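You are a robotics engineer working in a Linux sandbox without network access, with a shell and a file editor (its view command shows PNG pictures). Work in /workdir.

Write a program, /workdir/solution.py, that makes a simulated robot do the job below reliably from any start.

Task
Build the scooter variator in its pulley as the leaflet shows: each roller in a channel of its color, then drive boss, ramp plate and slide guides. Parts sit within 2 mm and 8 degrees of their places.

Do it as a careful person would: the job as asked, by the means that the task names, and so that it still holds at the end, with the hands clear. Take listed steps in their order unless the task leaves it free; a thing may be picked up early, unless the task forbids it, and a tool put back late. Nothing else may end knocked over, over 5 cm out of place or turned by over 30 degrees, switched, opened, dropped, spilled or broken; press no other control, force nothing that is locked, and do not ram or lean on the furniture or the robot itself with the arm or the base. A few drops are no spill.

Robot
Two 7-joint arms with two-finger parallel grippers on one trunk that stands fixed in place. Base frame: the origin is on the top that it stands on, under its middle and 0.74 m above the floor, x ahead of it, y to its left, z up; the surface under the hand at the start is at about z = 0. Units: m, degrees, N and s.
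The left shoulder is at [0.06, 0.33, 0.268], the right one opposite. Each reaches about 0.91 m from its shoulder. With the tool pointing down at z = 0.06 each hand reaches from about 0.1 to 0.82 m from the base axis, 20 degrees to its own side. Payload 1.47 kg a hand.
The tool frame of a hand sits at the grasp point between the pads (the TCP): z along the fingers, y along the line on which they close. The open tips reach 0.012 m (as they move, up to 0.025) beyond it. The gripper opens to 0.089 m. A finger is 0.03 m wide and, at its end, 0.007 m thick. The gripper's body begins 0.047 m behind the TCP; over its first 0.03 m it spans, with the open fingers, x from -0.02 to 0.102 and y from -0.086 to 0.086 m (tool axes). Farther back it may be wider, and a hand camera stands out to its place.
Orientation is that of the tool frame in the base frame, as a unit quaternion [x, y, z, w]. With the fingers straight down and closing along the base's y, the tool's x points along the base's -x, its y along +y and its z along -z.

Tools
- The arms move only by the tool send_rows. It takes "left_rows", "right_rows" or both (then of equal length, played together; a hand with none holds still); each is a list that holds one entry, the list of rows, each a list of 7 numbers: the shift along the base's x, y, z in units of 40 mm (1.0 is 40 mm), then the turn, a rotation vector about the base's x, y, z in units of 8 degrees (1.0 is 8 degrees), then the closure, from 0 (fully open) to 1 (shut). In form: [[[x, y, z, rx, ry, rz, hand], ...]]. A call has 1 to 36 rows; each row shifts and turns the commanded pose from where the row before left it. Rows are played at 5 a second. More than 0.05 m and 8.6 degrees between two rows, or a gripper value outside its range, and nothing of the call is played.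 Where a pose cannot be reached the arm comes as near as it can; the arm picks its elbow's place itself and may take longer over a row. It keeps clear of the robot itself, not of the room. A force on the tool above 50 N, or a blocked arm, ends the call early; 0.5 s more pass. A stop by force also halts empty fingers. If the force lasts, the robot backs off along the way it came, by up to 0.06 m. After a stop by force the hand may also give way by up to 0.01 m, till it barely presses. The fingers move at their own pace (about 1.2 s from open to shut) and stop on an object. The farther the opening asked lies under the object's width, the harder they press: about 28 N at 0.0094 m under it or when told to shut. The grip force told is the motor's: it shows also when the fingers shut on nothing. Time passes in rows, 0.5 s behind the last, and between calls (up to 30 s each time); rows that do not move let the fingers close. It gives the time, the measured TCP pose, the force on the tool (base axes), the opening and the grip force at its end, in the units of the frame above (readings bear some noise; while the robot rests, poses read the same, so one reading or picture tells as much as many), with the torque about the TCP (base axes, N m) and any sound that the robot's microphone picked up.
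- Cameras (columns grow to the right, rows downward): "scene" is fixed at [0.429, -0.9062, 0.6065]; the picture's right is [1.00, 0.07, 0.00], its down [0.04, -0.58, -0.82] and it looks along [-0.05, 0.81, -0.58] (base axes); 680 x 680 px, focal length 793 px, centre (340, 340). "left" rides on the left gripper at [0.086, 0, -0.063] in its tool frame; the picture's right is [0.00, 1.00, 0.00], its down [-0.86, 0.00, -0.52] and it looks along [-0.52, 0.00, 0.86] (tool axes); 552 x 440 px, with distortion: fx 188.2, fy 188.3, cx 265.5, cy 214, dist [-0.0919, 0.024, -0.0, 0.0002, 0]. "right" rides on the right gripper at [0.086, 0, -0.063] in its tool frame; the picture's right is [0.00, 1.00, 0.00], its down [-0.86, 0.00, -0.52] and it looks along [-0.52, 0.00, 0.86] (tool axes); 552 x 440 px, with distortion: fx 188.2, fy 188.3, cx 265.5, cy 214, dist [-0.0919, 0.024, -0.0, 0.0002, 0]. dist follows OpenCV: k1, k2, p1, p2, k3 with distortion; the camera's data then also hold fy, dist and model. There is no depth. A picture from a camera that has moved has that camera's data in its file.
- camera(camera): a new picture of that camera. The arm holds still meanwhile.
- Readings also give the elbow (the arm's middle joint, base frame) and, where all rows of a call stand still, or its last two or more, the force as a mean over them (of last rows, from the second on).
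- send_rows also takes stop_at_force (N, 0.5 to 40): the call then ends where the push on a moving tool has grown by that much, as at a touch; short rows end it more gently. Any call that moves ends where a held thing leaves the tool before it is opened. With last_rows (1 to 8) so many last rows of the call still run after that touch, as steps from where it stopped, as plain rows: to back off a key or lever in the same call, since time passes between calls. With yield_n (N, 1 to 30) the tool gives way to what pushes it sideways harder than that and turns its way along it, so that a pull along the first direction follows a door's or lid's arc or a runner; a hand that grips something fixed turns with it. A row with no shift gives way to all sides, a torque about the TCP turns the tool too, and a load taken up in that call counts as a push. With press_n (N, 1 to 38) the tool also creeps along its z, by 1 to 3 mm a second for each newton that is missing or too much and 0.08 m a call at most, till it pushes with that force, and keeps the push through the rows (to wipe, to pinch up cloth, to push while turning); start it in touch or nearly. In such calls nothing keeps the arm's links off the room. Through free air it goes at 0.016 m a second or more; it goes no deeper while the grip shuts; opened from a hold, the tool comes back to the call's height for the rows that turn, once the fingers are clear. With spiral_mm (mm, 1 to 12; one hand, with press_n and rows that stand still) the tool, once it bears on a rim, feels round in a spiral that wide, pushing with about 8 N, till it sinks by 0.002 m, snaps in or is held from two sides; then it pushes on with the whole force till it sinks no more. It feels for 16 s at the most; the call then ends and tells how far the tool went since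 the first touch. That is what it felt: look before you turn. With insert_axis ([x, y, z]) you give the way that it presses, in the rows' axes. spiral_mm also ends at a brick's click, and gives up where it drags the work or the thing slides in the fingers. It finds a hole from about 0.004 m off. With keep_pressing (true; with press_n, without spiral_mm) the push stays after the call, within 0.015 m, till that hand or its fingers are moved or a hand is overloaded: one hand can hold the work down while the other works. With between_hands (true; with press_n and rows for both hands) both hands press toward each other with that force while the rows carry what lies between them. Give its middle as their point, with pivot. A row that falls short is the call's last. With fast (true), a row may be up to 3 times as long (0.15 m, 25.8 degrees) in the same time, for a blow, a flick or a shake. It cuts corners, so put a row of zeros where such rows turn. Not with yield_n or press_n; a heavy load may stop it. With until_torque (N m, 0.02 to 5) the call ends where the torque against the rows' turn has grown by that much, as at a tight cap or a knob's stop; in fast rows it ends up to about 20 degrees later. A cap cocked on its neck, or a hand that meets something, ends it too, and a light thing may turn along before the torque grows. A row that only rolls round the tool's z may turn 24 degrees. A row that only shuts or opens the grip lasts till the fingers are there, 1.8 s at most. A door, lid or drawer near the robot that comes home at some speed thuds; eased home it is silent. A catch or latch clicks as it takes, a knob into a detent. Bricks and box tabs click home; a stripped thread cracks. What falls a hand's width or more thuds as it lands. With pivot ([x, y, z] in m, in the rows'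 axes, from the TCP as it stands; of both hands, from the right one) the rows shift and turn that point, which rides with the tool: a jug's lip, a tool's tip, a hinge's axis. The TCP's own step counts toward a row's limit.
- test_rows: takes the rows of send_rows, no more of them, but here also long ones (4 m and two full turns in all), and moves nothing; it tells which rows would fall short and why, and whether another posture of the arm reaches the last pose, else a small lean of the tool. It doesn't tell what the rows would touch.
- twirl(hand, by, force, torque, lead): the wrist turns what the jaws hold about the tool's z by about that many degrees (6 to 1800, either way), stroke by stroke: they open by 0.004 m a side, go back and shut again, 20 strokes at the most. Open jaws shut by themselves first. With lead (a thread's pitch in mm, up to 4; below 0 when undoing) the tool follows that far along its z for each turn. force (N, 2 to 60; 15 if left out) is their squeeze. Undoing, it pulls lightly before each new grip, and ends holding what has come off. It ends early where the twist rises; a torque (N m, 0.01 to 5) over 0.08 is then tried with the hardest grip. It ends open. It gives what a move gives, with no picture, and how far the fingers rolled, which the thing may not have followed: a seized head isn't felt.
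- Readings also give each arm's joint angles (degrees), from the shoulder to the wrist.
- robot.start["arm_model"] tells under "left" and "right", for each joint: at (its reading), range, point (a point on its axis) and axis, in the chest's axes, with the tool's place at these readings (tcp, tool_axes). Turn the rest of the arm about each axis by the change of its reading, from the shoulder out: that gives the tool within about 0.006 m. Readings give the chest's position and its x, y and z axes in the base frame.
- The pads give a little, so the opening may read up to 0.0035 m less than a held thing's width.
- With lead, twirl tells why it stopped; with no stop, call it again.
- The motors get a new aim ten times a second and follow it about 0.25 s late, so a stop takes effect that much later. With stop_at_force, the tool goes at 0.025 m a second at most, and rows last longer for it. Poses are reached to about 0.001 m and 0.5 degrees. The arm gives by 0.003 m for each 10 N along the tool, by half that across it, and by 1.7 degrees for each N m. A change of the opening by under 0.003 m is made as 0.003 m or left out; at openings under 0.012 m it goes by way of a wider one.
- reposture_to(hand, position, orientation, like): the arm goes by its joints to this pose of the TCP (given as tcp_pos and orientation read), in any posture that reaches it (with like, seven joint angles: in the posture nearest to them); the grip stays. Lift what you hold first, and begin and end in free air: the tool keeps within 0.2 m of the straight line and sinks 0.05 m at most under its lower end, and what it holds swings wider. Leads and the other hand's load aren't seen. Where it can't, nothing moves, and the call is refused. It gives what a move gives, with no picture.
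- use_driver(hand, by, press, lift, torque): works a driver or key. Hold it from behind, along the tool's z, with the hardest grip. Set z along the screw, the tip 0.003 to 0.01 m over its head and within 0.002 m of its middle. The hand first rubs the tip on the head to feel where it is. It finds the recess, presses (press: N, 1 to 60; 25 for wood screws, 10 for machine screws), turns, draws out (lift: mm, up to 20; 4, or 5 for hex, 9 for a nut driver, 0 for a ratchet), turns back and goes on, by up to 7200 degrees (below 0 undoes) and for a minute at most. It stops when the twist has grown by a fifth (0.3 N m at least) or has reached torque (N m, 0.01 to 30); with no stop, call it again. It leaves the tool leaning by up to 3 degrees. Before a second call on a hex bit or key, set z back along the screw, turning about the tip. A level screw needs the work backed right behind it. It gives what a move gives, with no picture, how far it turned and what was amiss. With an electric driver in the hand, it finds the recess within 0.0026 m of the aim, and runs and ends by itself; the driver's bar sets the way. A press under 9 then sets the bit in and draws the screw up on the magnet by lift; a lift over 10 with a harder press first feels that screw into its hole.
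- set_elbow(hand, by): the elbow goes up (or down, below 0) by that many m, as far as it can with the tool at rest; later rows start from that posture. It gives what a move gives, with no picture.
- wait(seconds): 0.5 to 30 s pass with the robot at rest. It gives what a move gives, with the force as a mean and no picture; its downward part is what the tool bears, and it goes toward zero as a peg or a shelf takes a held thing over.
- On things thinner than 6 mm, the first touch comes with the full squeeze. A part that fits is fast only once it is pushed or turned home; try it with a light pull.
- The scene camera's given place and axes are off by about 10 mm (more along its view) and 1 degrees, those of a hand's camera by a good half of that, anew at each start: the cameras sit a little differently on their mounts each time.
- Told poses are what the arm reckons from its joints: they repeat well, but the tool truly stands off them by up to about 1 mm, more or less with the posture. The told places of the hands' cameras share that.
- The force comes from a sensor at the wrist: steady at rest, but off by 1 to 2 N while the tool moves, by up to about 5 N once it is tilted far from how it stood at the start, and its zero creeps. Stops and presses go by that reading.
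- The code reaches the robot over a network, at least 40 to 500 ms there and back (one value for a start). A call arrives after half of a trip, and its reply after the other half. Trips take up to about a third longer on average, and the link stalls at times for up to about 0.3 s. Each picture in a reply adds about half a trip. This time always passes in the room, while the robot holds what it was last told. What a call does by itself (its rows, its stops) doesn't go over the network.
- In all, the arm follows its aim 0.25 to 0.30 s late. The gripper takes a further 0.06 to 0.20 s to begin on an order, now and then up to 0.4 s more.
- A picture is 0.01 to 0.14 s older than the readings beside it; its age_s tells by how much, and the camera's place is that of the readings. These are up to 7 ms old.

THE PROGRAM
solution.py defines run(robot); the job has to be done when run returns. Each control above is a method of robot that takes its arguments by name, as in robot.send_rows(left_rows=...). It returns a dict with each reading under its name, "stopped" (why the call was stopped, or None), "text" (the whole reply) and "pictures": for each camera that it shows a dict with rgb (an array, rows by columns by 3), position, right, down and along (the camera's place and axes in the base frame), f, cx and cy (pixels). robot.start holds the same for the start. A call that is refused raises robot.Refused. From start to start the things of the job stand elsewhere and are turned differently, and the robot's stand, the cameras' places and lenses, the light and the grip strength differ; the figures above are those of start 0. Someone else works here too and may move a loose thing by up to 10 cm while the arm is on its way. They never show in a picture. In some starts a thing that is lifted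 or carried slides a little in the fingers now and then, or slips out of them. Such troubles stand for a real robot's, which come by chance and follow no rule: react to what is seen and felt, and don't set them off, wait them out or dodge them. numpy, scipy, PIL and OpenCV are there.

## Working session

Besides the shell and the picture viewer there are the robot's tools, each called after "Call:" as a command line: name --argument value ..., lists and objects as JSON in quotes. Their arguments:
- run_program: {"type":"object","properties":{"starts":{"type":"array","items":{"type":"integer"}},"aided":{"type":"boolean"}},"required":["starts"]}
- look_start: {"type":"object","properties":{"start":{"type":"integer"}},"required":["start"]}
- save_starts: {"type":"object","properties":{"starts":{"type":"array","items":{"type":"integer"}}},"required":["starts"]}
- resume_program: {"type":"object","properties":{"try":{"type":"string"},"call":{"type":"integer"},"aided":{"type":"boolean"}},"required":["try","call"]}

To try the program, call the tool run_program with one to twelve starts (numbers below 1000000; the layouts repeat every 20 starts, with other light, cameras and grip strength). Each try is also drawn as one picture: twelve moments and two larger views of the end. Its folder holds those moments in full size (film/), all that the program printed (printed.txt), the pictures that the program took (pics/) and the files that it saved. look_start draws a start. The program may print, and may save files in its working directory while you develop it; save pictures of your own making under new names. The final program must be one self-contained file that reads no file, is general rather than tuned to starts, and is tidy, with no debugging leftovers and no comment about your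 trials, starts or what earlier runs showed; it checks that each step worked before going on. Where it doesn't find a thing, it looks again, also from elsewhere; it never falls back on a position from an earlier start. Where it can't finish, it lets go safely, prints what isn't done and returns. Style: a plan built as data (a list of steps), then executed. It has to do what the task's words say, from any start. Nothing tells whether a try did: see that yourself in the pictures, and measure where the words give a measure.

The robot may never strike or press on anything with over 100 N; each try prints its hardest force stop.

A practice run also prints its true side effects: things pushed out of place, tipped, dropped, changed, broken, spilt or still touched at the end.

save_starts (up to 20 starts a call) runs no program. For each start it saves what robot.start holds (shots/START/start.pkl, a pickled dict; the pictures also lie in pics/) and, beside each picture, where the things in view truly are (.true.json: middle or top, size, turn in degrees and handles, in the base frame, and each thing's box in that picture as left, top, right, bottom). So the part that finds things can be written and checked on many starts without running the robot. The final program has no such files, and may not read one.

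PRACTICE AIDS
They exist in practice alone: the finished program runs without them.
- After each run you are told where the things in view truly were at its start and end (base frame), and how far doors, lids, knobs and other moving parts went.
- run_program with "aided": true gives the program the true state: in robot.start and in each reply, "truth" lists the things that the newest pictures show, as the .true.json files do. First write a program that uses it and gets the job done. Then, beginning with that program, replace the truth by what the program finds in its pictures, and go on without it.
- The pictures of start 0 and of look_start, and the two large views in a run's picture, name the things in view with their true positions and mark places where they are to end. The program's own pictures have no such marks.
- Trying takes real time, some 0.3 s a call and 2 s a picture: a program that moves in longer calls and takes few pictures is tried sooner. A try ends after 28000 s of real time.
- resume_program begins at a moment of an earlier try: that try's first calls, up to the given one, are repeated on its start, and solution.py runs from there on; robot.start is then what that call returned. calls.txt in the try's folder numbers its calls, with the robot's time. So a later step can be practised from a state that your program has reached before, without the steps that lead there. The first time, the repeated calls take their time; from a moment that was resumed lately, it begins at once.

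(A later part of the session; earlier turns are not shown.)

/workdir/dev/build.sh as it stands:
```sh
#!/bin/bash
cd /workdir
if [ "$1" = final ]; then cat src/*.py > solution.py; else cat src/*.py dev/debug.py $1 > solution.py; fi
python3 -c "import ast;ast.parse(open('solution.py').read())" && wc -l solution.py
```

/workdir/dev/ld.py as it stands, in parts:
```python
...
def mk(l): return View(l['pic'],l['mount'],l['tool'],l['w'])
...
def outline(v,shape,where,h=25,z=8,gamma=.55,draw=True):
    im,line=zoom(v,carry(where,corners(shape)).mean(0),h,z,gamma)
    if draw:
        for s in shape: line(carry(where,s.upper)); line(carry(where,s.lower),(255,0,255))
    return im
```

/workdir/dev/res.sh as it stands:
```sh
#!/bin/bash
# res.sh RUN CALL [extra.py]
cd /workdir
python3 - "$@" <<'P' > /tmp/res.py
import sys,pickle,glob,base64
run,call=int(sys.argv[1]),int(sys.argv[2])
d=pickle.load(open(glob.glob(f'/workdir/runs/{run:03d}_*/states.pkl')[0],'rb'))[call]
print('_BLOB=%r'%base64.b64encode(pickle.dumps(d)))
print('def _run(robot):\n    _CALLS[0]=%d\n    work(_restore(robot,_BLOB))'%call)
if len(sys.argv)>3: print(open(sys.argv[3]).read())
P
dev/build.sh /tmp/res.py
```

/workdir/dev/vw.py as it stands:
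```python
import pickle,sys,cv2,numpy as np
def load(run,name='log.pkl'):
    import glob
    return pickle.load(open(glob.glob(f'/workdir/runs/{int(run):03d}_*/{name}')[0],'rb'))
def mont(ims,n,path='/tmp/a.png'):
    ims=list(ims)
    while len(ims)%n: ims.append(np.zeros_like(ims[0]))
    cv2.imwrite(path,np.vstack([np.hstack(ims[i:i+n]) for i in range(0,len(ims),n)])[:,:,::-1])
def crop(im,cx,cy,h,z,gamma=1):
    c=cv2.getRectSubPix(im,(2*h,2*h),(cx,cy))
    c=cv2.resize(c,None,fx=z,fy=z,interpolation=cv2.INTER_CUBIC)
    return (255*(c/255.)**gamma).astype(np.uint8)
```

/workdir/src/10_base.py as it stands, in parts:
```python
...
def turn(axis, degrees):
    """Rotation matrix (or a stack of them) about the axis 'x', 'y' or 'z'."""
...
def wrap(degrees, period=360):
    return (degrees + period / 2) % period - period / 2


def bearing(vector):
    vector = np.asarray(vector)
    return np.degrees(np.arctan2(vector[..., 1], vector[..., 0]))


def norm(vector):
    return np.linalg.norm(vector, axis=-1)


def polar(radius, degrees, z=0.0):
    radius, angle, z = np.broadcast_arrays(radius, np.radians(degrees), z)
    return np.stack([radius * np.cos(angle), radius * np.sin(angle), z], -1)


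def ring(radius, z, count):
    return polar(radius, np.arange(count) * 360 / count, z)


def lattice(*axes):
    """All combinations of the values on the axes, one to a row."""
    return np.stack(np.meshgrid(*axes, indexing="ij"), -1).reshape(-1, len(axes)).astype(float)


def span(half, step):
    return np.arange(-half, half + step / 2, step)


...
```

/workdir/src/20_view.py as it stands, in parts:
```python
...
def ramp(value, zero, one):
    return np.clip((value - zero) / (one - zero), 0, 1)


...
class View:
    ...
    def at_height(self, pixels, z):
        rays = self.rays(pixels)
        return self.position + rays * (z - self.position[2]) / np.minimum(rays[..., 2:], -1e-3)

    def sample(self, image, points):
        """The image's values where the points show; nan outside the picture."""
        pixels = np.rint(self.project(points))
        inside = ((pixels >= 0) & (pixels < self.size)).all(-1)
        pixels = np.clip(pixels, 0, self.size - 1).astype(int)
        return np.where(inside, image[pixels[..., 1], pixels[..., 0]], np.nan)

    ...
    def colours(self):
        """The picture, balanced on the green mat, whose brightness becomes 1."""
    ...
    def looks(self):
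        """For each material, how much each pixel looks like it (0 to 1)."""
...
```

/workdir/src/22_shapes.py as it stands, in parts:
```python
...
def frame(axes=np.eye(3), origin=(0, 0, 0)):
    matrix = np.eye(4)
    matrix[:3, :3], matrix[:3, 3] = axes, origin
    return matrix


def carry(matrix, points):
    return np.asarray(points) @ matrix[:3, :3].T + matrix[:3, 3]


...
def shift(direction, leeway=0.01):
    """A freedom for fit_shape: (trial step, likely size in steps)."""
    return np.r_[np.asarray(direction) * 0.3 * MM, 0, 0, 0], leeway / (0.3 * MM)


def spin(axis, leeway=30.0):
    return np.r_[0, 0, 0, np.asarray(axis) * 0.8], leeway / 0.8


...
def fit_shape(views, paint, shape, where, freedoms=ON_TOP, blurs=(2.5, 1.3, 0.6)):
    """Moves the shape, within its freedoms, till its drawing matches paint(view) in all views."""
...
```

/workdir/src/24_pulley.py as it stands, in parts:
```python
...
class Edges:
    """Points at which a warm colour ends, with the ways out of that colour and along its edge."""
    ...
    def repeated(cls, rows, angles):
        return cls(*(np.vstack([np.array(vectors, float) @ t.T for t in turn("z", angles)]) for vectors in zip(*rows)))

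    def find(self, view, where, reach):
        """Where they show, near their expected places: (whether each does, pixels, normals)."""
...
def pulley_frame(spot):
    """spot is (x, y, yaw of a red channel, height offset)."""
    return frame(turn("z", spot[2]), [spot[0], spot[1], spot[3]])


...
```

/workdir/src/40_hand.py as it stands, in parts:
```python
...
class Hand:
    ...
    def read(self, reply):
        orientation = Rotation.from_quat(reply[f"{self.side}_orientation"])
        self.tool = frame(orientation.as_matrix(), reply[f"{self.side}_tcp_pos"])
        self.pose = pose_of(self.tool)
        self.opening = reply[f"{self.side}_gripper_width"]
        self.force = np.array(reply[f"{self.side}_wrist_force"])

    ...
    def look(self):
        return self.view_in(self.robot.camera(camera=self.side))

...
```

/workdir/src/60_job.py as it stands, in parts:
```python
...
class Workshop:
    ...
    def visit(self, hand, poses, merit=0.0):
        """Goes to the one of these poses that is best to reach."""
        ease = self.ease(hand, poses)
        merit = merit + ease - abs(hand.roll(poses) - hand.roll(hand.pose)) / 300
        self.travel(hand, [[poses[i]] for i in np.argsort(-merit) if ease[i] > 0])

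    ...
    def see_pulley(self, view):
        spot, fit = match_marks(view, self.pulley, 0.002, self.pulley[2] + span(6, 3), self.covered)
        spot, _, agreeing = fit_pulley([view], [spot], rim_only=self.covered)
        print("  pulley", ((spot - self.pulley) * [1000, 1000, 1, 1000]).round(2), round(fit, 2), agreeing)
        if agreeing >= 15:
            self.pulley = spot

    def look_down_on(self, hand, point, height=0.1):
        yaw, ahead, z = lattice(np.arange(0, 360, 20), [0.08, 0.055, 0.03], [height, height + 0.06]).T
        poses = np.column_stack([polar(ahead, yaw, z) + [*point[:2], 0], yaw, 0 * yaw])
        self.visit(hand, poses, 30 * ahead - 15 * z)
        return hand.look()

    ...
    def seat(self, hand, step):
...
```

View /tmp/a.png

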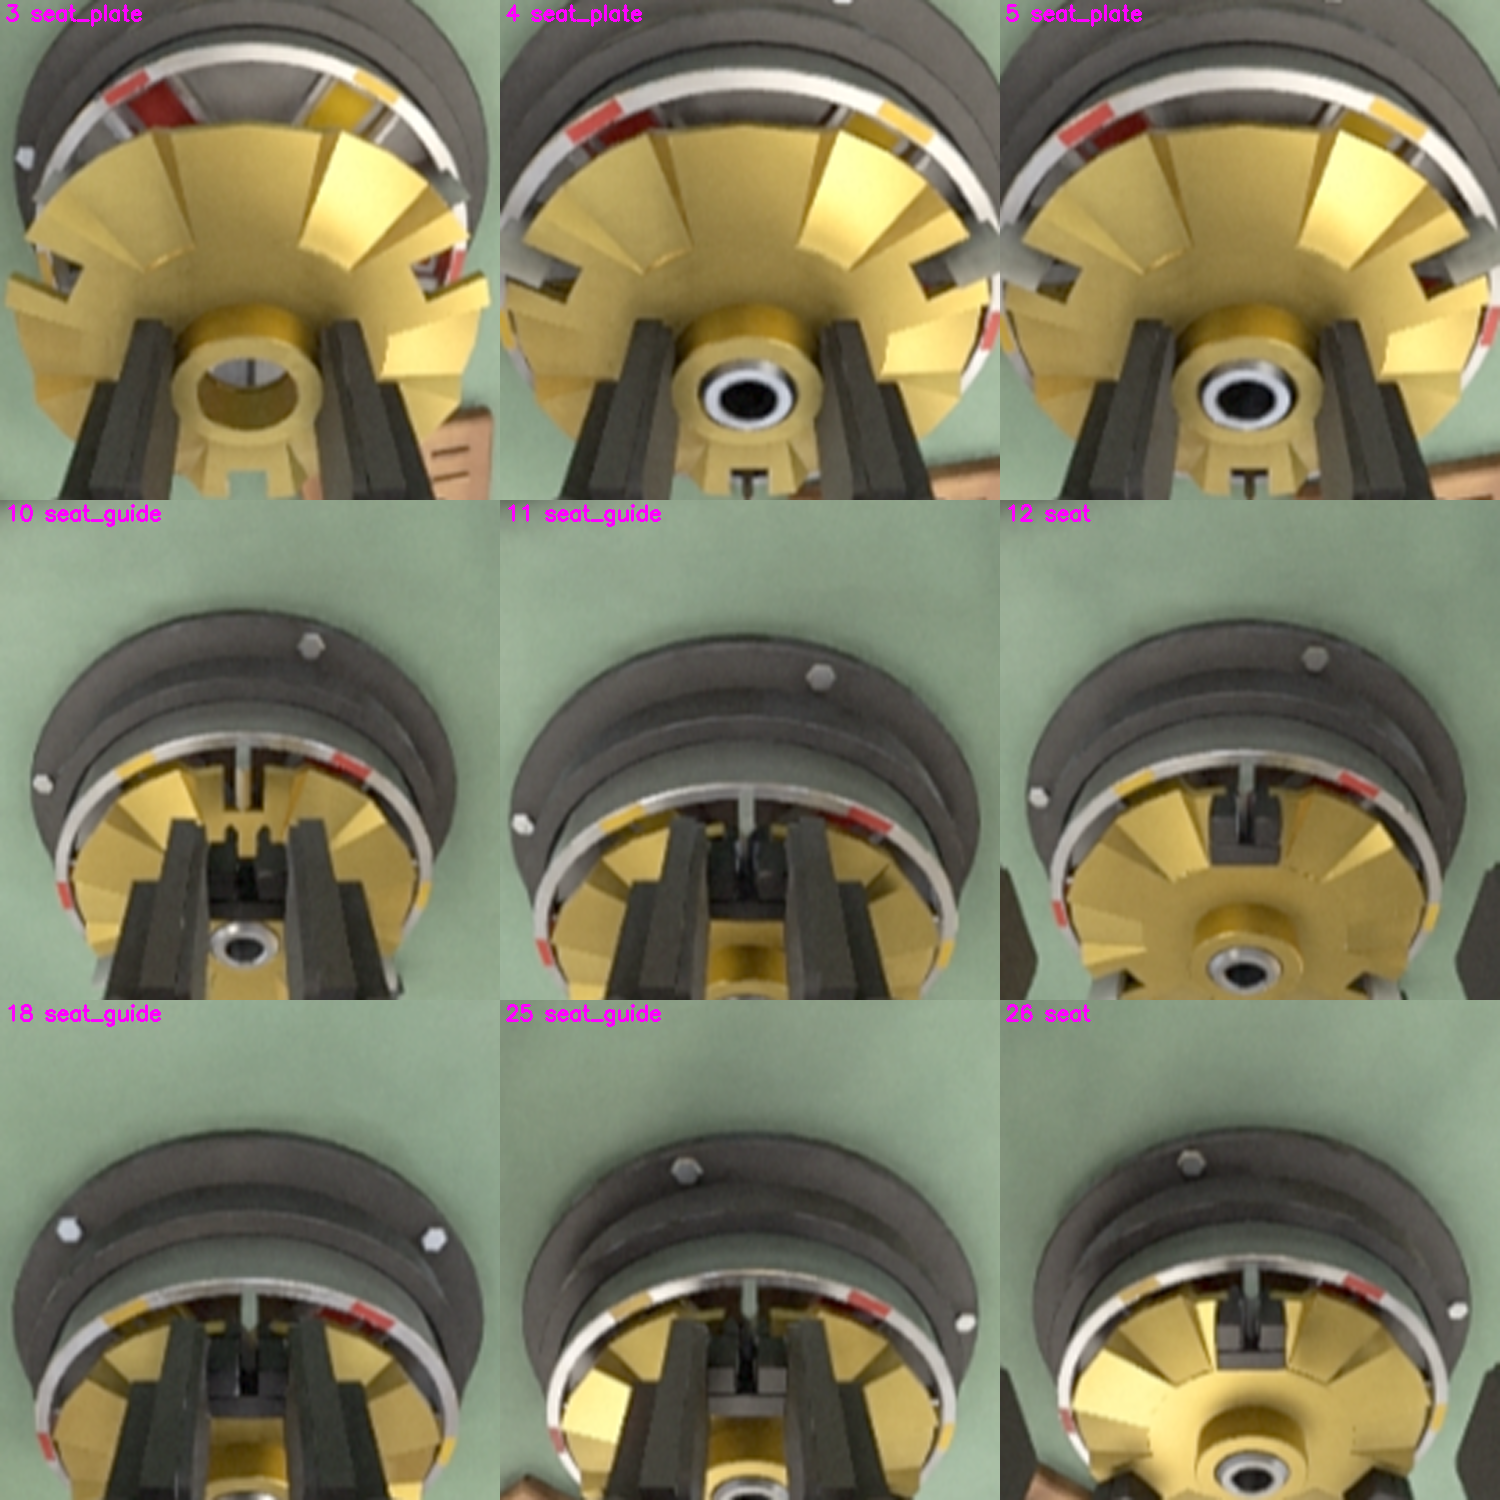

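```bash
cd /workdir; tail -2 runs/019_start10/calls.txt; tail -1 runs/015_start10/calls.txt; cat > /tmp/x.py <<'P'
def work(shop):
    hand=shop.hand
    shop.done=PLAN[:]
    v=shop.look_down_on(hand,shop.pulley,0.11); shop.see_pulley(v)
    for a in FINS:
        g=carry(pulley_frame(shop.pulley),polar(0.046,a,0.056))
        shop.look_down_on(hand,g,0.11)
        for side in (-90,90):
            yaw=shop.pulley[2]+a+side+span(20,10)
            poses=np.column_stack([polar(0.016,yaw,0.11)+g*[1,1,0],yaw,0*yaw])
            try: shop.visit(hand,poses,-abs(span(20,10))/10); hand.look()
            except NoWay: print('no way')
P
dev/res.sh 15 331 /tmp/x.py
```

```text
370 525.3 s send_rows
371 525.5 s camera
363 535.4 s camera
1570 solution.py
```

Call:
resume_program --try "015_start10" --call 363 --aided true

```text
start 10: the program ran to its end; ended at 567 s after 27 calls; force stops 0; side effects: none; picture: runs/020_start10/film.png
truly, at the start (base frame, m): red roller middle [0.316, 0.417, 0.02], turned -106.0 degrees; yellow roller middle [0.302, 0.367, 0.02], turned -106.0 degrees; red roller middle [0.287, 0.317, 0.02], turned -106.0 degrees; yellow roller middle [0.368, 0.402, 0.02], turned -106.0 degrees; red roller middle [0.354, 0.352, 0.02], turned -106.0 degrees; yellow roller middle [0.339, 0.302, 0.02], turned -106.0 degrees; drive boss middle [0.421, 0.181, 0.025], turned 178.0 degrees; ramp plate middle [0.385, -0.177, 0.01], turned 11.0 degrees; slide guide middle [0.398, 0.046, 0.008], turned -16.0 degrees; slide guide middle [0.162, -0.129, 0.008], turned -151.0 degrees; slide guide middle [0.313, 0.028, 0.008], turned -66.0 degrees; roller rest middle [0.328, 0.359, 0.007], turned -106.0 degrees; variator pulley middle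 [0.305, 0.15, 0.035], turned -90.0 degrees; leaflet middle [0.617, 0.094, 0.133], turned -89.0 degrees
truly, at the end (base frame, m): drive boss middle [0.305, 0.149, 0.041], turned 177.0 degrees; ramp plate middle [0.305, 0.15, 0.055], turned 27.0 degrees; slide guide middle [0.329, 0.188, 0.059], turned 59.0 degrees; slide guide middle [0.327, 0.109, 0.059], turned -60.0 degrees; slide guide middle [0.261, 0.15, 0.061], turned 178.0 degrees; variator pulley middle [0.305, 0.149, 0.035], turned -91.0 degrees; roller rest middle [0.328, 0.359, 0.007], turned -106.0 degrees; leaflet middle [0.617, 0.094, 0.133], turned -89.0 degrees
    [pic 0 look_down_on]
  pulley [ 0.39 -0.07  0.18  0.06] 0.72 44.0
    [pic 1 look_down_on]
no way
    [pic 2 work]
    [pic 3 look_down_on]
    [pic 4 work]
    [pic 5 work]
    [pic 6 look_down_on]
    [pic 7 work]
    [pic 8 work]
```

Call:
resume_program --try "019_start10" --call 371 --aided true

```text
start 10: the program ran to its end; ended at 557 s after 27 calls; force stops 0; side effects: none; picture: runs/021_start10/film.png
truly, at the start (base frame, m): red roller middle [0.316, 0.417, 0.02], turned -106.0 degrees; yellow roller middle [0.302, 0.367, 0.02], turned -106.0 degrees; red roller middle [0.287, 0.317, 0.02], turned -106.0 degrees; yellow roller middle [0.368, 0.402, 0.02], turned -106.0 degrees; red roller middle [0.354, 0.352, 0.02], turned -106.0 degrees; yellow roller middle [0.339, 0.302, 0.02], turned -106.0 degrees; drive boss middle [0.421, 0.181, 0.025], turned 178.0 degrees; ramp plate middle [0.385, -0.177, 0.01], turned 11.0 degrees; slide guide middle [0.398, 0.046, 0.008], turned -16.0 degrees; slide guide middle [0.162, -0.129, 0.008], turned -151.0 degrees; slide guide middle [0.313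, 0.028, 0.008], turned -66.0 degrees; roller rest middle [0.328, 0.359, 0.007], turned -106.0 degrees; variator pulley middle [0.305, 0.15, 0.035], turned -90.0 degrees; leaflet middle [0.617, 0.094, 0.133], turned -89.0 degrees
truly, at the end (base frame, m): drive boss middle [0.306, 0.149, 0.041], turned 179.0 degrees; ramp plate middle [0.306, 0.149, 0.055], turned 32.0 degrees; slide guide middle [0.327, 0.19, 0.056], turned 62.0 degrees; slide guide middle [0.33, 0.11, 0.056], turned -58.0 degrees; slide guide middle [0.26, 0.148, 0.056], turned -178.0 degrees; variator pulley middle [0.305, 0.149, 0.035], turned -88.0 degrees; roller rest middle [0.328, 0.359, 0.007], turned -106.0 degrees; leaflet middle [0.617, 0.094, 0.133], turned -89.0 degrees
    [pic 0 look_down_on]
  pulley [ 0.7  -0.04  2.55 -0.17] 0.69 42.0
    [pic 1 look_down_on]
no way
    [pic 2 work]
    [pic 3 look_down_on]
    [pic 4 work]
    [pic 5 work]
    [pic 6 look_down_on]
    [pic 7 work]
    [pic 8 work]
```

```bash
cd /workdir; cat > /tmp/t.py <<'P'
exec(open('/workdir/dev/ld.py').read())
paints={'dark':lambda v:v.looks['dark'],
 'dg':lambda v:v.looks['dark']*(1-v.looks['gold']),
 'cold':lambda v:(lambda c:ramp((c[...,0]+.1)/(c[...,2]+.1),1.5,1.15)*ramp(c.max(-1),0.95,0.6))(cv2.GaussianBlur(v.colours,(0,0),.5))}
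ims=[]
for run in (20,21):
    L=load(run); p=L[1]['pulley']
    for a,top,sides in ((30,1,(2,)),(150,3,(4,5)),(270,6,(7,8))):
        S=pulley_frame(p)@frame(turn('z',a))@frame(origin=(0.046,0,0.0487))
        for s in sides:
            vs=[mk(L[0]),mk(L[s])]; out=''
            for n,pt in paints.items():
                fr=[shift([1,0,0]),shift([0,1,0]),shift(UP,0.003)]+[spin(np.eye(3)[k]) for k in range(3)]
                f=fit_shape(vs,pt,GUIDE.solids,S,fr); D=np.linalg.inv(S)@f.where
                out+=f" | {n} {((carry(D,[0,0,.0075])-[0,0,.0075])*1e3).round(1)} {Rotation.from_matrix(D[:3,:3]).as_rotvec(degrees=True).round()} {f.misfit:.2f}"
            print(run,a,s,out)
            ims.append(outline(vs[1],GUIDE.solids,f.where,h=30,z=5))
mont(ims,5)
P
python3 /tmp/t.py
```

```text
20 30 2  | dark [-0.3 -1.9  0.8] [10.  3. -3.] 0.25 | dg [ 0.5 -1.3  1.6] [ 19. -10.   0.] 0.13 | cold [ 1.8 -2.1  0.9] [  7. -11.  -5.] 0.36
20 150 4  | dark [-1.   0.5  0.9] [ 1.  6. -3.] 0.18 | dg [ 0.2 -1.   0.6] [-12.  -9.  -5.] 0.14 | cold [ 1.1 -0.1  1.3] [ -3. -11.  -2.] 0.21
20 150 5  | dark [-1.  -0.2  1.6] [-5. -1. -4.] 0.21 | dg [-0.4  0.6  1.7] [ 1. -7. -2.] 0.17 | cold [0.9 0.4 0.8] [ 1. -7. -1.] 0.26
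20 270 7  | dark [-0.   0.2  2.6] [22.  5.  8.] 0.24 | dg [ 1.3 -2.6  0.7] [-14. -10.   0.] 0.24 | cold [ 2.5 -2.2 -0.1] [-1. -7. -0.] 0.41
20 270 8  | dark [0.3 0.2 1.5] [22.  4.  8.] 0.30 | dg [ 1.4  0.2 -0. ] [ 12. -13.   1.] 0.31 | cold [ 2.3 -1.2  0.3] [ 7. -7.  2.] 0.42
21 30 2  | dark [ 0.6 -0.6 -2.3] [-4. -2. -0.] 0.17 | dg [ 1.6 -0.5 -2. ] [ -4. -15.   0.] 0.19 | cold [ 3.9  1.2 -3.6] [ 11. -16.   5.] 0.51
21 150 4  | dark [ 1.   0.4 -4.3] [  1. -10.   1.] 0.13 | dg [ 0.9  0.8 -4.1] [  4. -10.   1.] 0.18 | cold [ 2.6 -0.1 -3.5] [ -2. -18.  -2.] 0.35
21 150 5  | dark [ 0.6  0.8 -3.6] [  4. -10.   1.] 0.14 | dg [ 0.7  0.9 -2.9] [  5. -13.   1.] 0.13 | cold [ 4.8  1.  -4.5] [  7. -30.   0.] 0.38
21 270 7  | dark [ 0.1  0.9 -0.9] [-0. -4.  1.] 0.16 | dg [ 0.8  0.6 -0.1] [ -1. -10.   1.] 0.18 | cold [ 3.  -0.3 -2.8] [ -6. -16.   0.] 0.37
21 270 8  | dark [ 0.6  0.2 -2.5] [-8. -7. -1.] 0.17 | dg [ 1.3  0.9 -1.6] [  1. -10.   1.] 0.21 | cold [ 3.2  1.8 -3.6] [ 10. -15.   3.] 0.38
```

View /tmp/a.png

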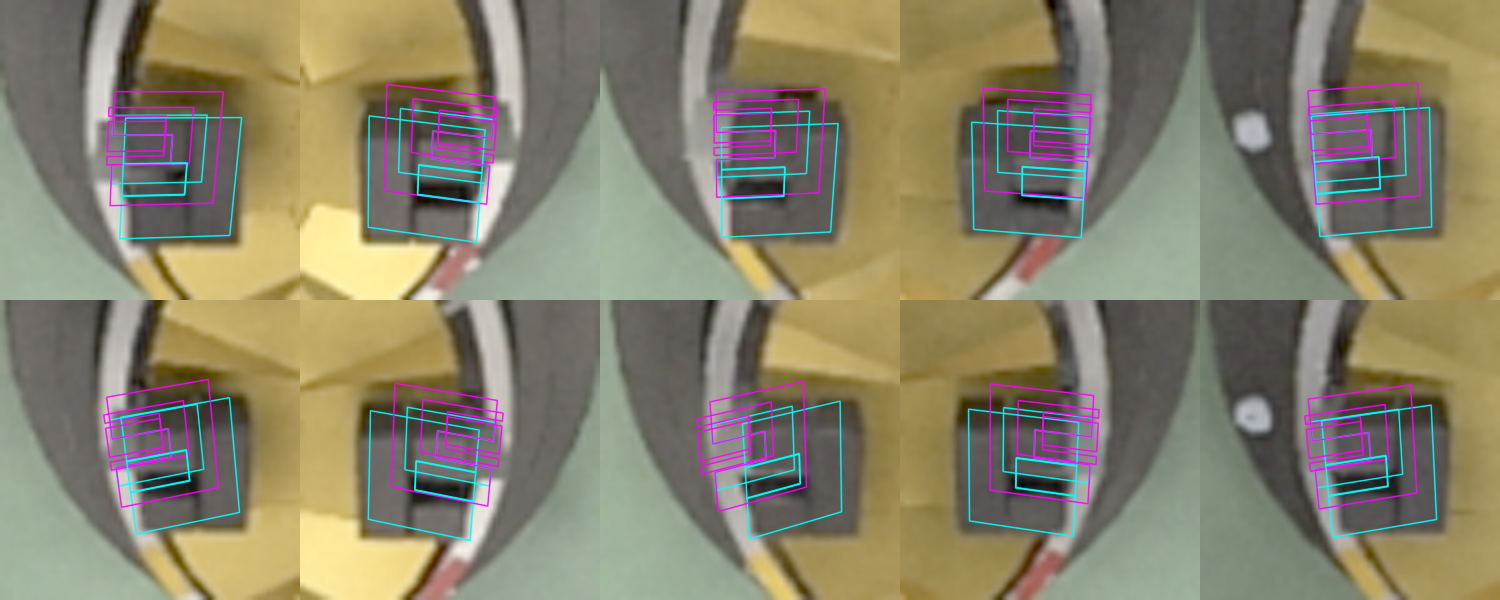

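```bash
cd /workdir; cat > src/50_checks.py <<'P'
# ---------------------------------------------------------------- checking the work
# seat is a frame on the pulley's axis, at the mat's height, with x towards the part's place.

PLATE_TOP, GUIDE_TOP = 0.054, 0.0637


def share(view, material, points):
    """How much of these points, as far as they are seen, shows the material."""
    values = view.sample(np.where(view.clear, view.looks[material], np.nan), points)
    return np.nansum(values) / max(np.isfinite(values).sum(), 1)


def covered(view, spot):
    return share(view, "gold", carry(pulley_frame(spot), ring(0.036, PLATE_TOP, 36))) > 0.6


def roller_sits(view, seat, kind):
    """Whether a roller lies at the foot of this channel, and between its walls."""
    angle, across = lattice(np.radians([-48, -25, 0, 25]), [-0.005, 0, 0.005]).T
    top = carry(seat, np.column_stack([0.030 + 0.01 * np.sin(angle), across, 0.036 + 0.01 * np.cos(angle)]))
    walls = carry(seat, lattice([0.026, 0.030, 0.034], [-0.0105, 0.0105], [0.040]))
    shares = [share(view, kind.material, points) for points in (top[:3], top[3:], walls)]
    print("    roller", np.round(shares, 2))
    return shares[0] > 0.5 and shares[1] > 0.75 and shares[2] < 0.3


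def boss_sits(view, seat):
    """Whether the boss's bright end, with its dark hole, shows over the bore."""
    hole, end = (np.median(view.sample(view.colours[..., 1], carry(seat, ring(radius, 0.066, 16))))
                 for radius in (0.003, 0.0078))
    print("    boss", hole, end)
    return end > 2 * hole + 0.1


def guide_misses(view, seat):
    """How far a guide's top edges show from their places, where the plate is behind them."""
    rows = [((GUIDE_RADIUS + x, side * 0.0085, GUIDE_TOP), (0, -side, 0), (1, 0, 0))
            for side in (-1, 1) for x in (-0.005, -0.0035, -0.002)]
    edges = Edges.repeated(rows, [0])
    eye = carry(np.linalg.inv(seat), view.position)
    shows, pixels, _ = edges.find(view, seat, 5)
    found = carry(np.linalg.inv(seat), view.at_height(pixels, seat[2, 3] + GUIDE_TOP))
    misses = np.where(shows, ((found - edges.points) * edges.outward).sum(1), 0.01)
    return np.median(misses[((eye - edges.points) * edges.outward).sum(1) > 0].reshape(-1, 3), axis=1)


def lumps(view, mask, spot, z, width):
    """The patches of a mask over the pulley that are at least this wide: (place, heading of the short side)."""
    cell, ticks = 0.0005, span(0.066, 0.0005)
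    cells = carry(pulley_frame(spot), lattice(ticks, ticks, [z])).reshape(len(ticks), -1, 3)
    plan = np.uint8(view.sample(mask, cells) > 0.5)
    cv2.drawContours(plan, cv2.findContours(plan, cv2.RETR_EXTERNAL, cv2.CHAIN_APPROX_NONE)[0], -1, 1, -1)
    disc = cv2.getStructuringElement(cv2.MORPH_ELLIPSE, (int(width / cell) | 1,) * 2)
    count, labels = cv2.connectedComponents(cv2.morphologyEx(plan, cv2.MORPH_OPEN, disc))
    for k in range(1, count):
        points = cells[labels == k]
        yield points.mean(0), bearing(np.linalg.eigh(np.cov(points[:, :2].T))[1][:, 0])
P
cat > /tmp/t.py <<'P'
exec(open('/workdir/dev/ld.py').read())
for run in (20,21):
    L=load(run); p=L[1]['pulley']
    for a,top,sides in ((30,1,(2,)),(150,3,(4,5)),(270,6,(7,8))):
        S=pulley_frame(p)@frame(turn('z',a))
        print(run,a,[(guide_misses(mk(L[i]),S)*1e3).round(1).tolist() for i in (0,top)+sides])
    v=mk(L[0]); print([((q-[p[0],p[1],0])*1e3).round(1).tolist()+[round(h)] for q,h in lumps(v,1-v.looks['gold'],p,0.06,0.0125)])
    print([((q-[p[0],p[1],0])*1e3).round(1).tolist()+[round(h)] for q,h in lumps(v,v.looks['dark'],p,0.06,0.0125)])
L=load(15)
for i in (9,24,34,40,46):
    v=mk(L[i]); p=L[i+1]['pulley']; print(i,L[i]['tag'],covered(v,p),covered(mk(L[i-1]),p),covered(mk(L[i-2]),p))
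    for k,c in ((RED,'red'),(YELLOW,'yellow')):
        for a in CHANNELS[c]: roller_sits(v,pulley_frame(p)@frame(turn('z',a)),k)
        print(c,[(round(norm(q[:2]-p[:2])*1e3,1),round(bearing(q[:2]-p[:2])-p[2]),round(wrap(h-bearing(q[:2]-p[:2]),180))) for q,h in lumps(v,v.looks[c],p,0.042,0.013)])
    boss_sits(v,pulley_frame(p))
P
python3 /tmp/t.py | tr '\n' ' ' | sed 's/  */ /g; s/ \(2[01] [0-9]* \[\)/\n\1/g; s/ \([0-9]* look\)/\n\1/g; s/np.float64//g'
```

```text
20 30 [[10.0, 1.3], [10.0, 1.6], [0.2]]
20 150 [[0.0, -0.7], [0.0, -0.2], [-2.4], [-2.6]]
20 270 [[10.0, 10.0], [10.0, 0.8], [-2.5], [0.2]] [[-11.8, 20.8, 59.6, -60], [0.2, -0.2, 59.6, 141]] [[-42.7, 0.3, 59.6, -180], [25.2, 37.9, 59.6, -150]]
21 30 [[-0.2, 0.3], [-0.2, 0.4], [0.8]]
21 150 [[0.5, -0.1], [1.0, -0.6], [1.1], [1.0]]
21 270 [[10.0, 10.0], [0.7, -0.5], [0.8], [0.0]] [[-12.5, 21.0, 59.4, -60], [0.4, 0.2, 59.4, -145]] [[-42.9, -1.1, 59.4, -159], [21.5, 39.6, 59.4, -160]]
9 look_down_on False False False roller [1. 1. 0.] roller [0. 0.15 0. ] roller [0. 0.11 0. ] red [((30.0), 0, -86)] roller [0. 0.13 0. ] roller [0. 0.11 0. ] roller [0. 0.04 0. ] yellow [] boss 0.112676054 0.09154929
24 look_down_on False False False roller [1. 1. 0.] roller [1. 1. 0.] roller [1. 1. 0.] red [((30.1), -120, 83), ((30.4), 120, 86), ((30.1), 0, 87)] roller [1. 0.96 0. ] roller [0. 0.12 0. ] roller [0. 0.1 0. ] yellow [((30.4), 60, -83)] boss 0.20512821 0.1570513
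34 look_down_on False False False roller [1. 1. 0.] roller [1. 1. 0.] roller [1. 1. 0.] red [((30.1), -120, -84), ((30.1), 120, 86), ((30.1), 0, -87)] roller [1. 0.93 0. ] roller [1. 0.92 0. ] roller [1. 0.97 0. ] yellow [((30.0), -182, -85), ((29.7), -60, 75), ((30.3), 60, 81)] boss 0.18471338 0.1178344
40 look_down_on False False False roller [1. 1. 0.] roller [1. 1. 0.] roller [1. 1. 0.] red [((30.1), -120, -84), ((30.1), 120, -85), ((30.2), 0, -88)] roller [1. 0.92 0. ] roller [1. 0.95 0. ] roller [1. 0.97 0. ] yellow [((28.0), -183, 38), ((29.8), -60, 78), ((30.2), 60, -84)] boss 0.016556293 1.0927153
46 look_down_on True True True roller [0. 0. 0.] roller [0. 0. 0.] roller [0. 0. 0.] red [] roller [0. 0.05 0. ] roller [0. 0. 0.] roller [0. 0. 0.] yellow [] boss 0.019736841 1.3980263 
```

```bash
cd /workdir && ls -la . src dev && wc -l src/* && cat src/10_base.py src/20_view.py
```

```text
.:
total 112
drwxr-xr-x  8 agent agent  4096 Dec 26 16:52 .
drwxr-xr-x 22 root  root   4096 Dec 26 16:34 ..
drwxr-xr-x  2 agent agent  4096 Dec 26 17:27 dev
drwxr-xr-x  2 agent agent  4096 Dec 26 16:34 pics
drwxr-xr-x 22 agent agent  4096 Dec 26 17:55 runs
drwxr-xr-x 22 agent agent  4096 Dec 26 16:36 shots
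-rw-r--r--  1 agent agent 81257 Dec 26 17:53 solution.py
drwxr-xr-x  2 agent agent  4096 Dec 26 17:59 src
drwxr-xr-x  3 agent agent  4096 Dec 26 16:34 start0

dev:
total 92
drwxr-xr-x 2 agent agent 4096 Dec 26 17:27 .
drwxr-xr-x 8 agent agent 4096 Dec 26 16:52 ..
-rwxr-xr-x 1 agent agent  213 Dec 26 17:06 build.sh
-rw-r--r-- 1 agent agent 1484 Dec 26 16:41 c1.py
-rw-r--r-- 1 agent agent 5232 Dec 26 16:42 c2.py
-rw-r--r-- 1 agent agent  623 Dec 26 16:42 c3.py
-rw-r--r-- 1 agent agent 1310 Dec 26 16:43 c4.py
-rw-r--r-- 1 agent agent 1205 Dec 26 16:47 c5.py
-rw-r--r-- 1 agent agent 1664 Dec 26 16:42 cal0.pkl
-rw-r--r-- 1 agent agent 3622 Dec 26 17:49 debug.py
-rw-r--r-- 1 agent agent  927 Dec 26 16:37 e1.py
-rw-r--r-- 1 agent agent 1441 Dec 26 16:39 e2.py
-rw-r--r-- 1 agent agent 1703 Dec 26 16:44 e3.py
-rw-r--r-- 1 agent agent  807 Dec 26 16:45 e4.py
-rw-r--r-- 1 agent agent  964 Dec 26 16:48 e5.py
-rw-r--r-- 1 agent agent 2214 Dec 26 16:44 explib.py
-rw-r--r-- 1 agent agent 3077 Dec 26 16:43 geo.py
-rw-r--r-- 1 agent agent 1360 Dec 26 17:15 ld.py
-rwxr-xr-x 1 agent agent  460 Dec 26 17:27 res.sh
-rw-r--r-- 1 agent agent  471 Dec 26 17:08 sh.py
-rw-r--r-- 1 agent agent  568 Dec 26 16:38 vw.py
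-rw-r--r-- 1 agent agent  264 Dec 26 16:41 x0.npy

src:
total 100
drwxr-xr-x 2 agent agent  4096 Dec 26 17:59 .
drwxr-xr-x 8 agent agent  4096 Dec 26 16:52 ..
-rw-r--r-- 1 agent agent  2292 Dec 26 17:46 10_base.py
-rw-r--r-- 1 agent agent  5869 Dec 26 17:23 20_view.py
-rw-r--r-- 1 agent agent  8250 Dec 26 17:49 22_shapes.py
-rw-r--r-- 1 agent agent  8754 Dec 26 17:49 24_pulley.py
-rw-r--r-- 1 agent agent  3897 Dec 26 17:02 30_room.py
-rw-r--r-- 1 agent agent  6796 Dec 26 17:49 32_parts.py
-rw-r--r-- 1 agent agent  8113 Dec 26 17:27 40_hand.py
-rw-r--r-- 1 agent agent  5220 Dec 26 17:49 45_grips.py
-rw-r--r-- 1 agent agent  3000 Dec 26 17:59 50_checks.py
-rw-r--r-- 1 agent agent 22377 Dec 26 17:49 60_job.py
   80 src/10_base.py
  125 src/20_view.py
  174 src/22_shapes.py
  176 src/24_pulley.py
   77 src/30_room.py
  133 src/32_parts.py
  172 src/40_hand.py
  124 src/45_grips.py
   57 src/50_checks.py
  425 src/60_job.py
 1543 total
"""Builds the scooter variator: rollers, drive boss, ramp plate, slide guides.

The hand cameras find every part by fitting its shape to the pictures; the pulley's colour
marks calibrate them. Lengths are in metres, angles in degrees, all in the base frame.
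"""
import itertools
from dataclasses import dataclass, field, replace
from functools import cached_property

import cv2
import numpy as np
from scipy.ndimage import map_coordinates
from scipy.optimize import least_squares
from scipy.spatial.transform import Rotation

MM = 0.001
UP = np.array([0.0, 0.0, 1.0])
HANDS = ("left", "right")


class Failed(Exception):
    """A step could not be carried out."""


class NoWay(Failed):
    """A hand cannot get where it should."""


# ---------------------------------------------------------------- geometry

def turn(axis, degrees):
    """Rotation matrix (or a stack of them) about the axis 'x', 'y' or 'z'."""
    angle = np.radians(np.asarray(degrees, float))
    k = "xyz".index(axis)
    i, j = (k + 1) % 3, (k + 2) % 3
    matrix = np.zeros(angle.shape + (3, 3))
    matrix[..., k, k] = 1
    matrix[..., i, i] = matrix[..., j, j] = np.cos(angle)
    matrix[..., j, i] = np.sin(angle)
    matrix[..., i, j] = -np.sin(angle)
    return matrix


def wrap(degrees, period=360):
    return (degrees + period / 2) % period - period / 2


def bearing(vector):
    vector = np.asarray(vector)
    return np.degrees(np.arctan2(vector[..., 1], vector[..., 0]))


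def norm(vector):
    return np.linalg.norm(vector, axis=-1)


def polar(radius, degrees, z=0.0):
    radius, angle, z = np.broadcast_arrays(radius, np.radians(degrees), z)
    return np.stack([radius * np.cos(angle), radius * np.sin(angle), z], -1)


def ring(radius, z, count):
    return polar(radius, np.arange(count) * 360 / count, z)


def lattice(*axes):
    """All combinations of the values on the axes, one to a row."""
    return np.stack(np.meshgrid(*axes, indexing="ij"), -1).reshape(-1, len(axes)).astype(float)


def span(half, step):
    return np.arange(-half, half + step / 2, step)


def placed(points, spots):
    """The points, set down at each spot (x, y, yaw)."""
    spots = np.asarray(spots, float)
    return points @ np.swapaxes(turn("z", spots[..., 2]), -1, -2) + (spots * [1, 1, 0])[..., None, :]


# ---------------------------------------------------------------- pictures

MAT_COLOUR = np.array([0.80, 1.0, 0.83], np.float32)


def ramp(value, zero, one):
    return np.clip((value - zero) / (one - zero), 0, 1)


def finger_reach(opening):
    """How far the finger tips stand out beyond the TCP."""
    return 0.0255 - 0.0135 * (opening / 0.089) ** 3


class View:
    """A hand camera's picture. mount is the camera's shift and turn from its told place."""

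    def __init__(self, picture, mount, tool=None, opening=None):
        self.picture, self.tool, self.opening = picture, tool, opening
        self.size = np.array(picture["rgb"].shape[1::-1])
        self.focal = np.array([picture["f"], picture.get("fy", picture["f"])])
        self.centre = np.array([picture["cx"], picture["cy"]])
        self.lens = np.array(picture.get("dist", np.zeros(5)), float)
        self.set_mount(mount)

    def set_mount(self, mount):
        told = np.column_stack([self.picture[name] for name in ("right", "down", "along")])
        told = Rotation.from_matrix(told)
        self.position = self.picture["position"] + told.apply(mount[:3])
        self.axes = (told * Rotation.from_rotvec(mount[3:], degrees=True)).as_matrix()

    def project(self, points):
        local = (points - self.position) @ self.axes
        depth = np.maximum(local[..., 2], 1e-3)
        x, y = local[..., 0] / depth, local[..., 1] / depth
        k1, k2, p1, p2, k3 = self.lens
        r2 = np.minimum(x * x + y * y, 9.0)
        scale = 1 + r2 * (k1 + r2 * (k2 + r2 * k3))
        bent = np.stack([x * scale + 2 * p1 * x * y + p2 * (r2 + 2 * x * x),
                         y * scale + 2 * p2 * x * y + p1 * (r2 + 2 * y * y)], -1)
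        return bent * self.focal + self.centre

    def rays(self, pixels):
        pixels = np.asarray(pixels, float)
        flat = ((pixels - self.centre) / self.focal).reshape(-1, 1, 2)
        flat = cv2.undistortPointsIter(flat, np.eye(3), self.lens, None, None, (3, 20, 1e-8))
        rays = np.column_stack([flat[:, 0], np.ones(len(flat))]) @ self.axes.T
        return (rays / norm(rays)[:, None]).reshape(pixels.shape[:-1] + (3,))

    def at_height(self, pixels, z):
        rays = self.rays(pixels)
        return self.position + rays * (z - self.position[2]) / np.minimum(rays[..., 2:], -1e-3)

    def sample(self, image, points):
        """The image's values where the points show; nan outside the picture."""
        pixels = np.rint(self.project(points))
        inside = ((pixels >= 0) & (pixels < self.size)).all(-1)
        pixels = np.clip(pixels, 0, self.size - 1).astype(int)
        return np.where(inside, image[pixels[..., 1], pixels[..., 0]], np.nan)

    @cached_property
    def clear(self):
        """Where the hand's own fingers and body do not show."""
        clear = np.ones(self.size[::-1], np.uint8)
        clear[int(0.75 * self.size[1]):] = 0
        if self.tool is not None:
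            pad, tip = self.opening / 2, finger_reach(self.opening)
            for side in (-1, 1):
                finger = [(x, side * y, z) for x in (-0.0165, 0.0165) for y, z in (
                    (pad - 0.0008, tip + 0.001), (pad + 0.009, tip + 0.001), (pad + 0.016, tip - 0.035),
                    (pad - 0.0008, -0.05), (pad + 0.05, -0.05))]
                cv2.fillConvexPoly(clear, cv2.convexHull(np.int32(self.project(carry(self.tool, finger)))), 0)
        return clear > 0

    @cached_property
    def colours(self):
        """The picture, balanced on the green mat, whose brightness becomes 1."""
        rgb = self.picture["rgb"].astype(np.float32)
        red, green, blue = np.moveaxis(cv2.blur(rgb, (5, 5)), -1, 0)
        greenish = (green > 1.1 * red) & (green > blue) & (green < 1.6 * np.minimum(red, blue))
        if greenish.mean() < 0.01:
            return rgb / max(float(np.median(rgb)), 1.0)
        return rgb * (MAT_COLOUR / np.median(rgb[greenish], axis=0).clip(1))

    @cached_property
    def tints(self):
        """Greenness and, weakly, brightness: an image that shadows change little."""
        logs = np.log(cv2.GaussianBlur(self.colours, (0, 0), 0.5) + 0.15)
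        return logs @ np.float32([[-2, 0.2], [4, 0.2], [-2, 0.2]])

    @cached_property
    def looks(self):
        """For each material, how much each pixel looks like it (0 to 1)."""
        red, green, blue = np.moveaxis(cv2.GaussianBlur(self.colours, (0, 0), 0.8) + 0.02, -1, 0)
        r, b = red / green, blue / green
        neutral = ramp(np.minimum(r, b), 0.80, 0.88) * ramp(np.maximum(r, b), 0.88, 0.95) \
            * ramp(np.maximum(r, b), 1.25, 1.15)
        return {
            "mat": ramp(np.maximum(r, b), 0.97, 0.90) * ramp(np.minimum(r, b), 0.60, 0.68)
            * ramp(green, 0.25, 0.35),
            "paper": neutral * ramp(green, 0.55, 0.8),
            "grey": neutral * ramp(green, 0.35, 0.55),
            "dark": ramp(np.maximum(red, green), 0.62, 0.42),
            "red": ramp(r, 1.7, 2.3) * ramp(red, 0.3, 0.45) * ramp(b, 0.55, 0.7),
            "gold": ramp(b, 0.62, 0.48) * ramp(r, 1.55, 1.42) * ramp(r, 0.9, 1.05),
            "yellow": ramp(b, 0.42, 0.28) * ramp(r, 1.55, 1.42) * ramp(r, 0.9, 1.05),
        }


def match(views, pattern, spots):
    """How well a pattern of (points, material, weight) fits the views at each spot."""
    total = np.zeros(len(spots))
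    for points, material, weight in pattern:
        points = placed(points, spots)
        values = np.array([view.sample(view.looks[material], points) for view in views])
        seen = np.isfinite(values).sum((0, 2))
        total += weight * np.nansum(values, (0, 2)) / np.maximum(seen, values.shape[2])
    return total


def best_match(views, pattern, spots):
    scores = np.concatenate([match(views, pattern, spots[i:i + 4000]) for i in range(0, len(spots), 4000)])
    return spots[scores.argmax()], scores.max()
```

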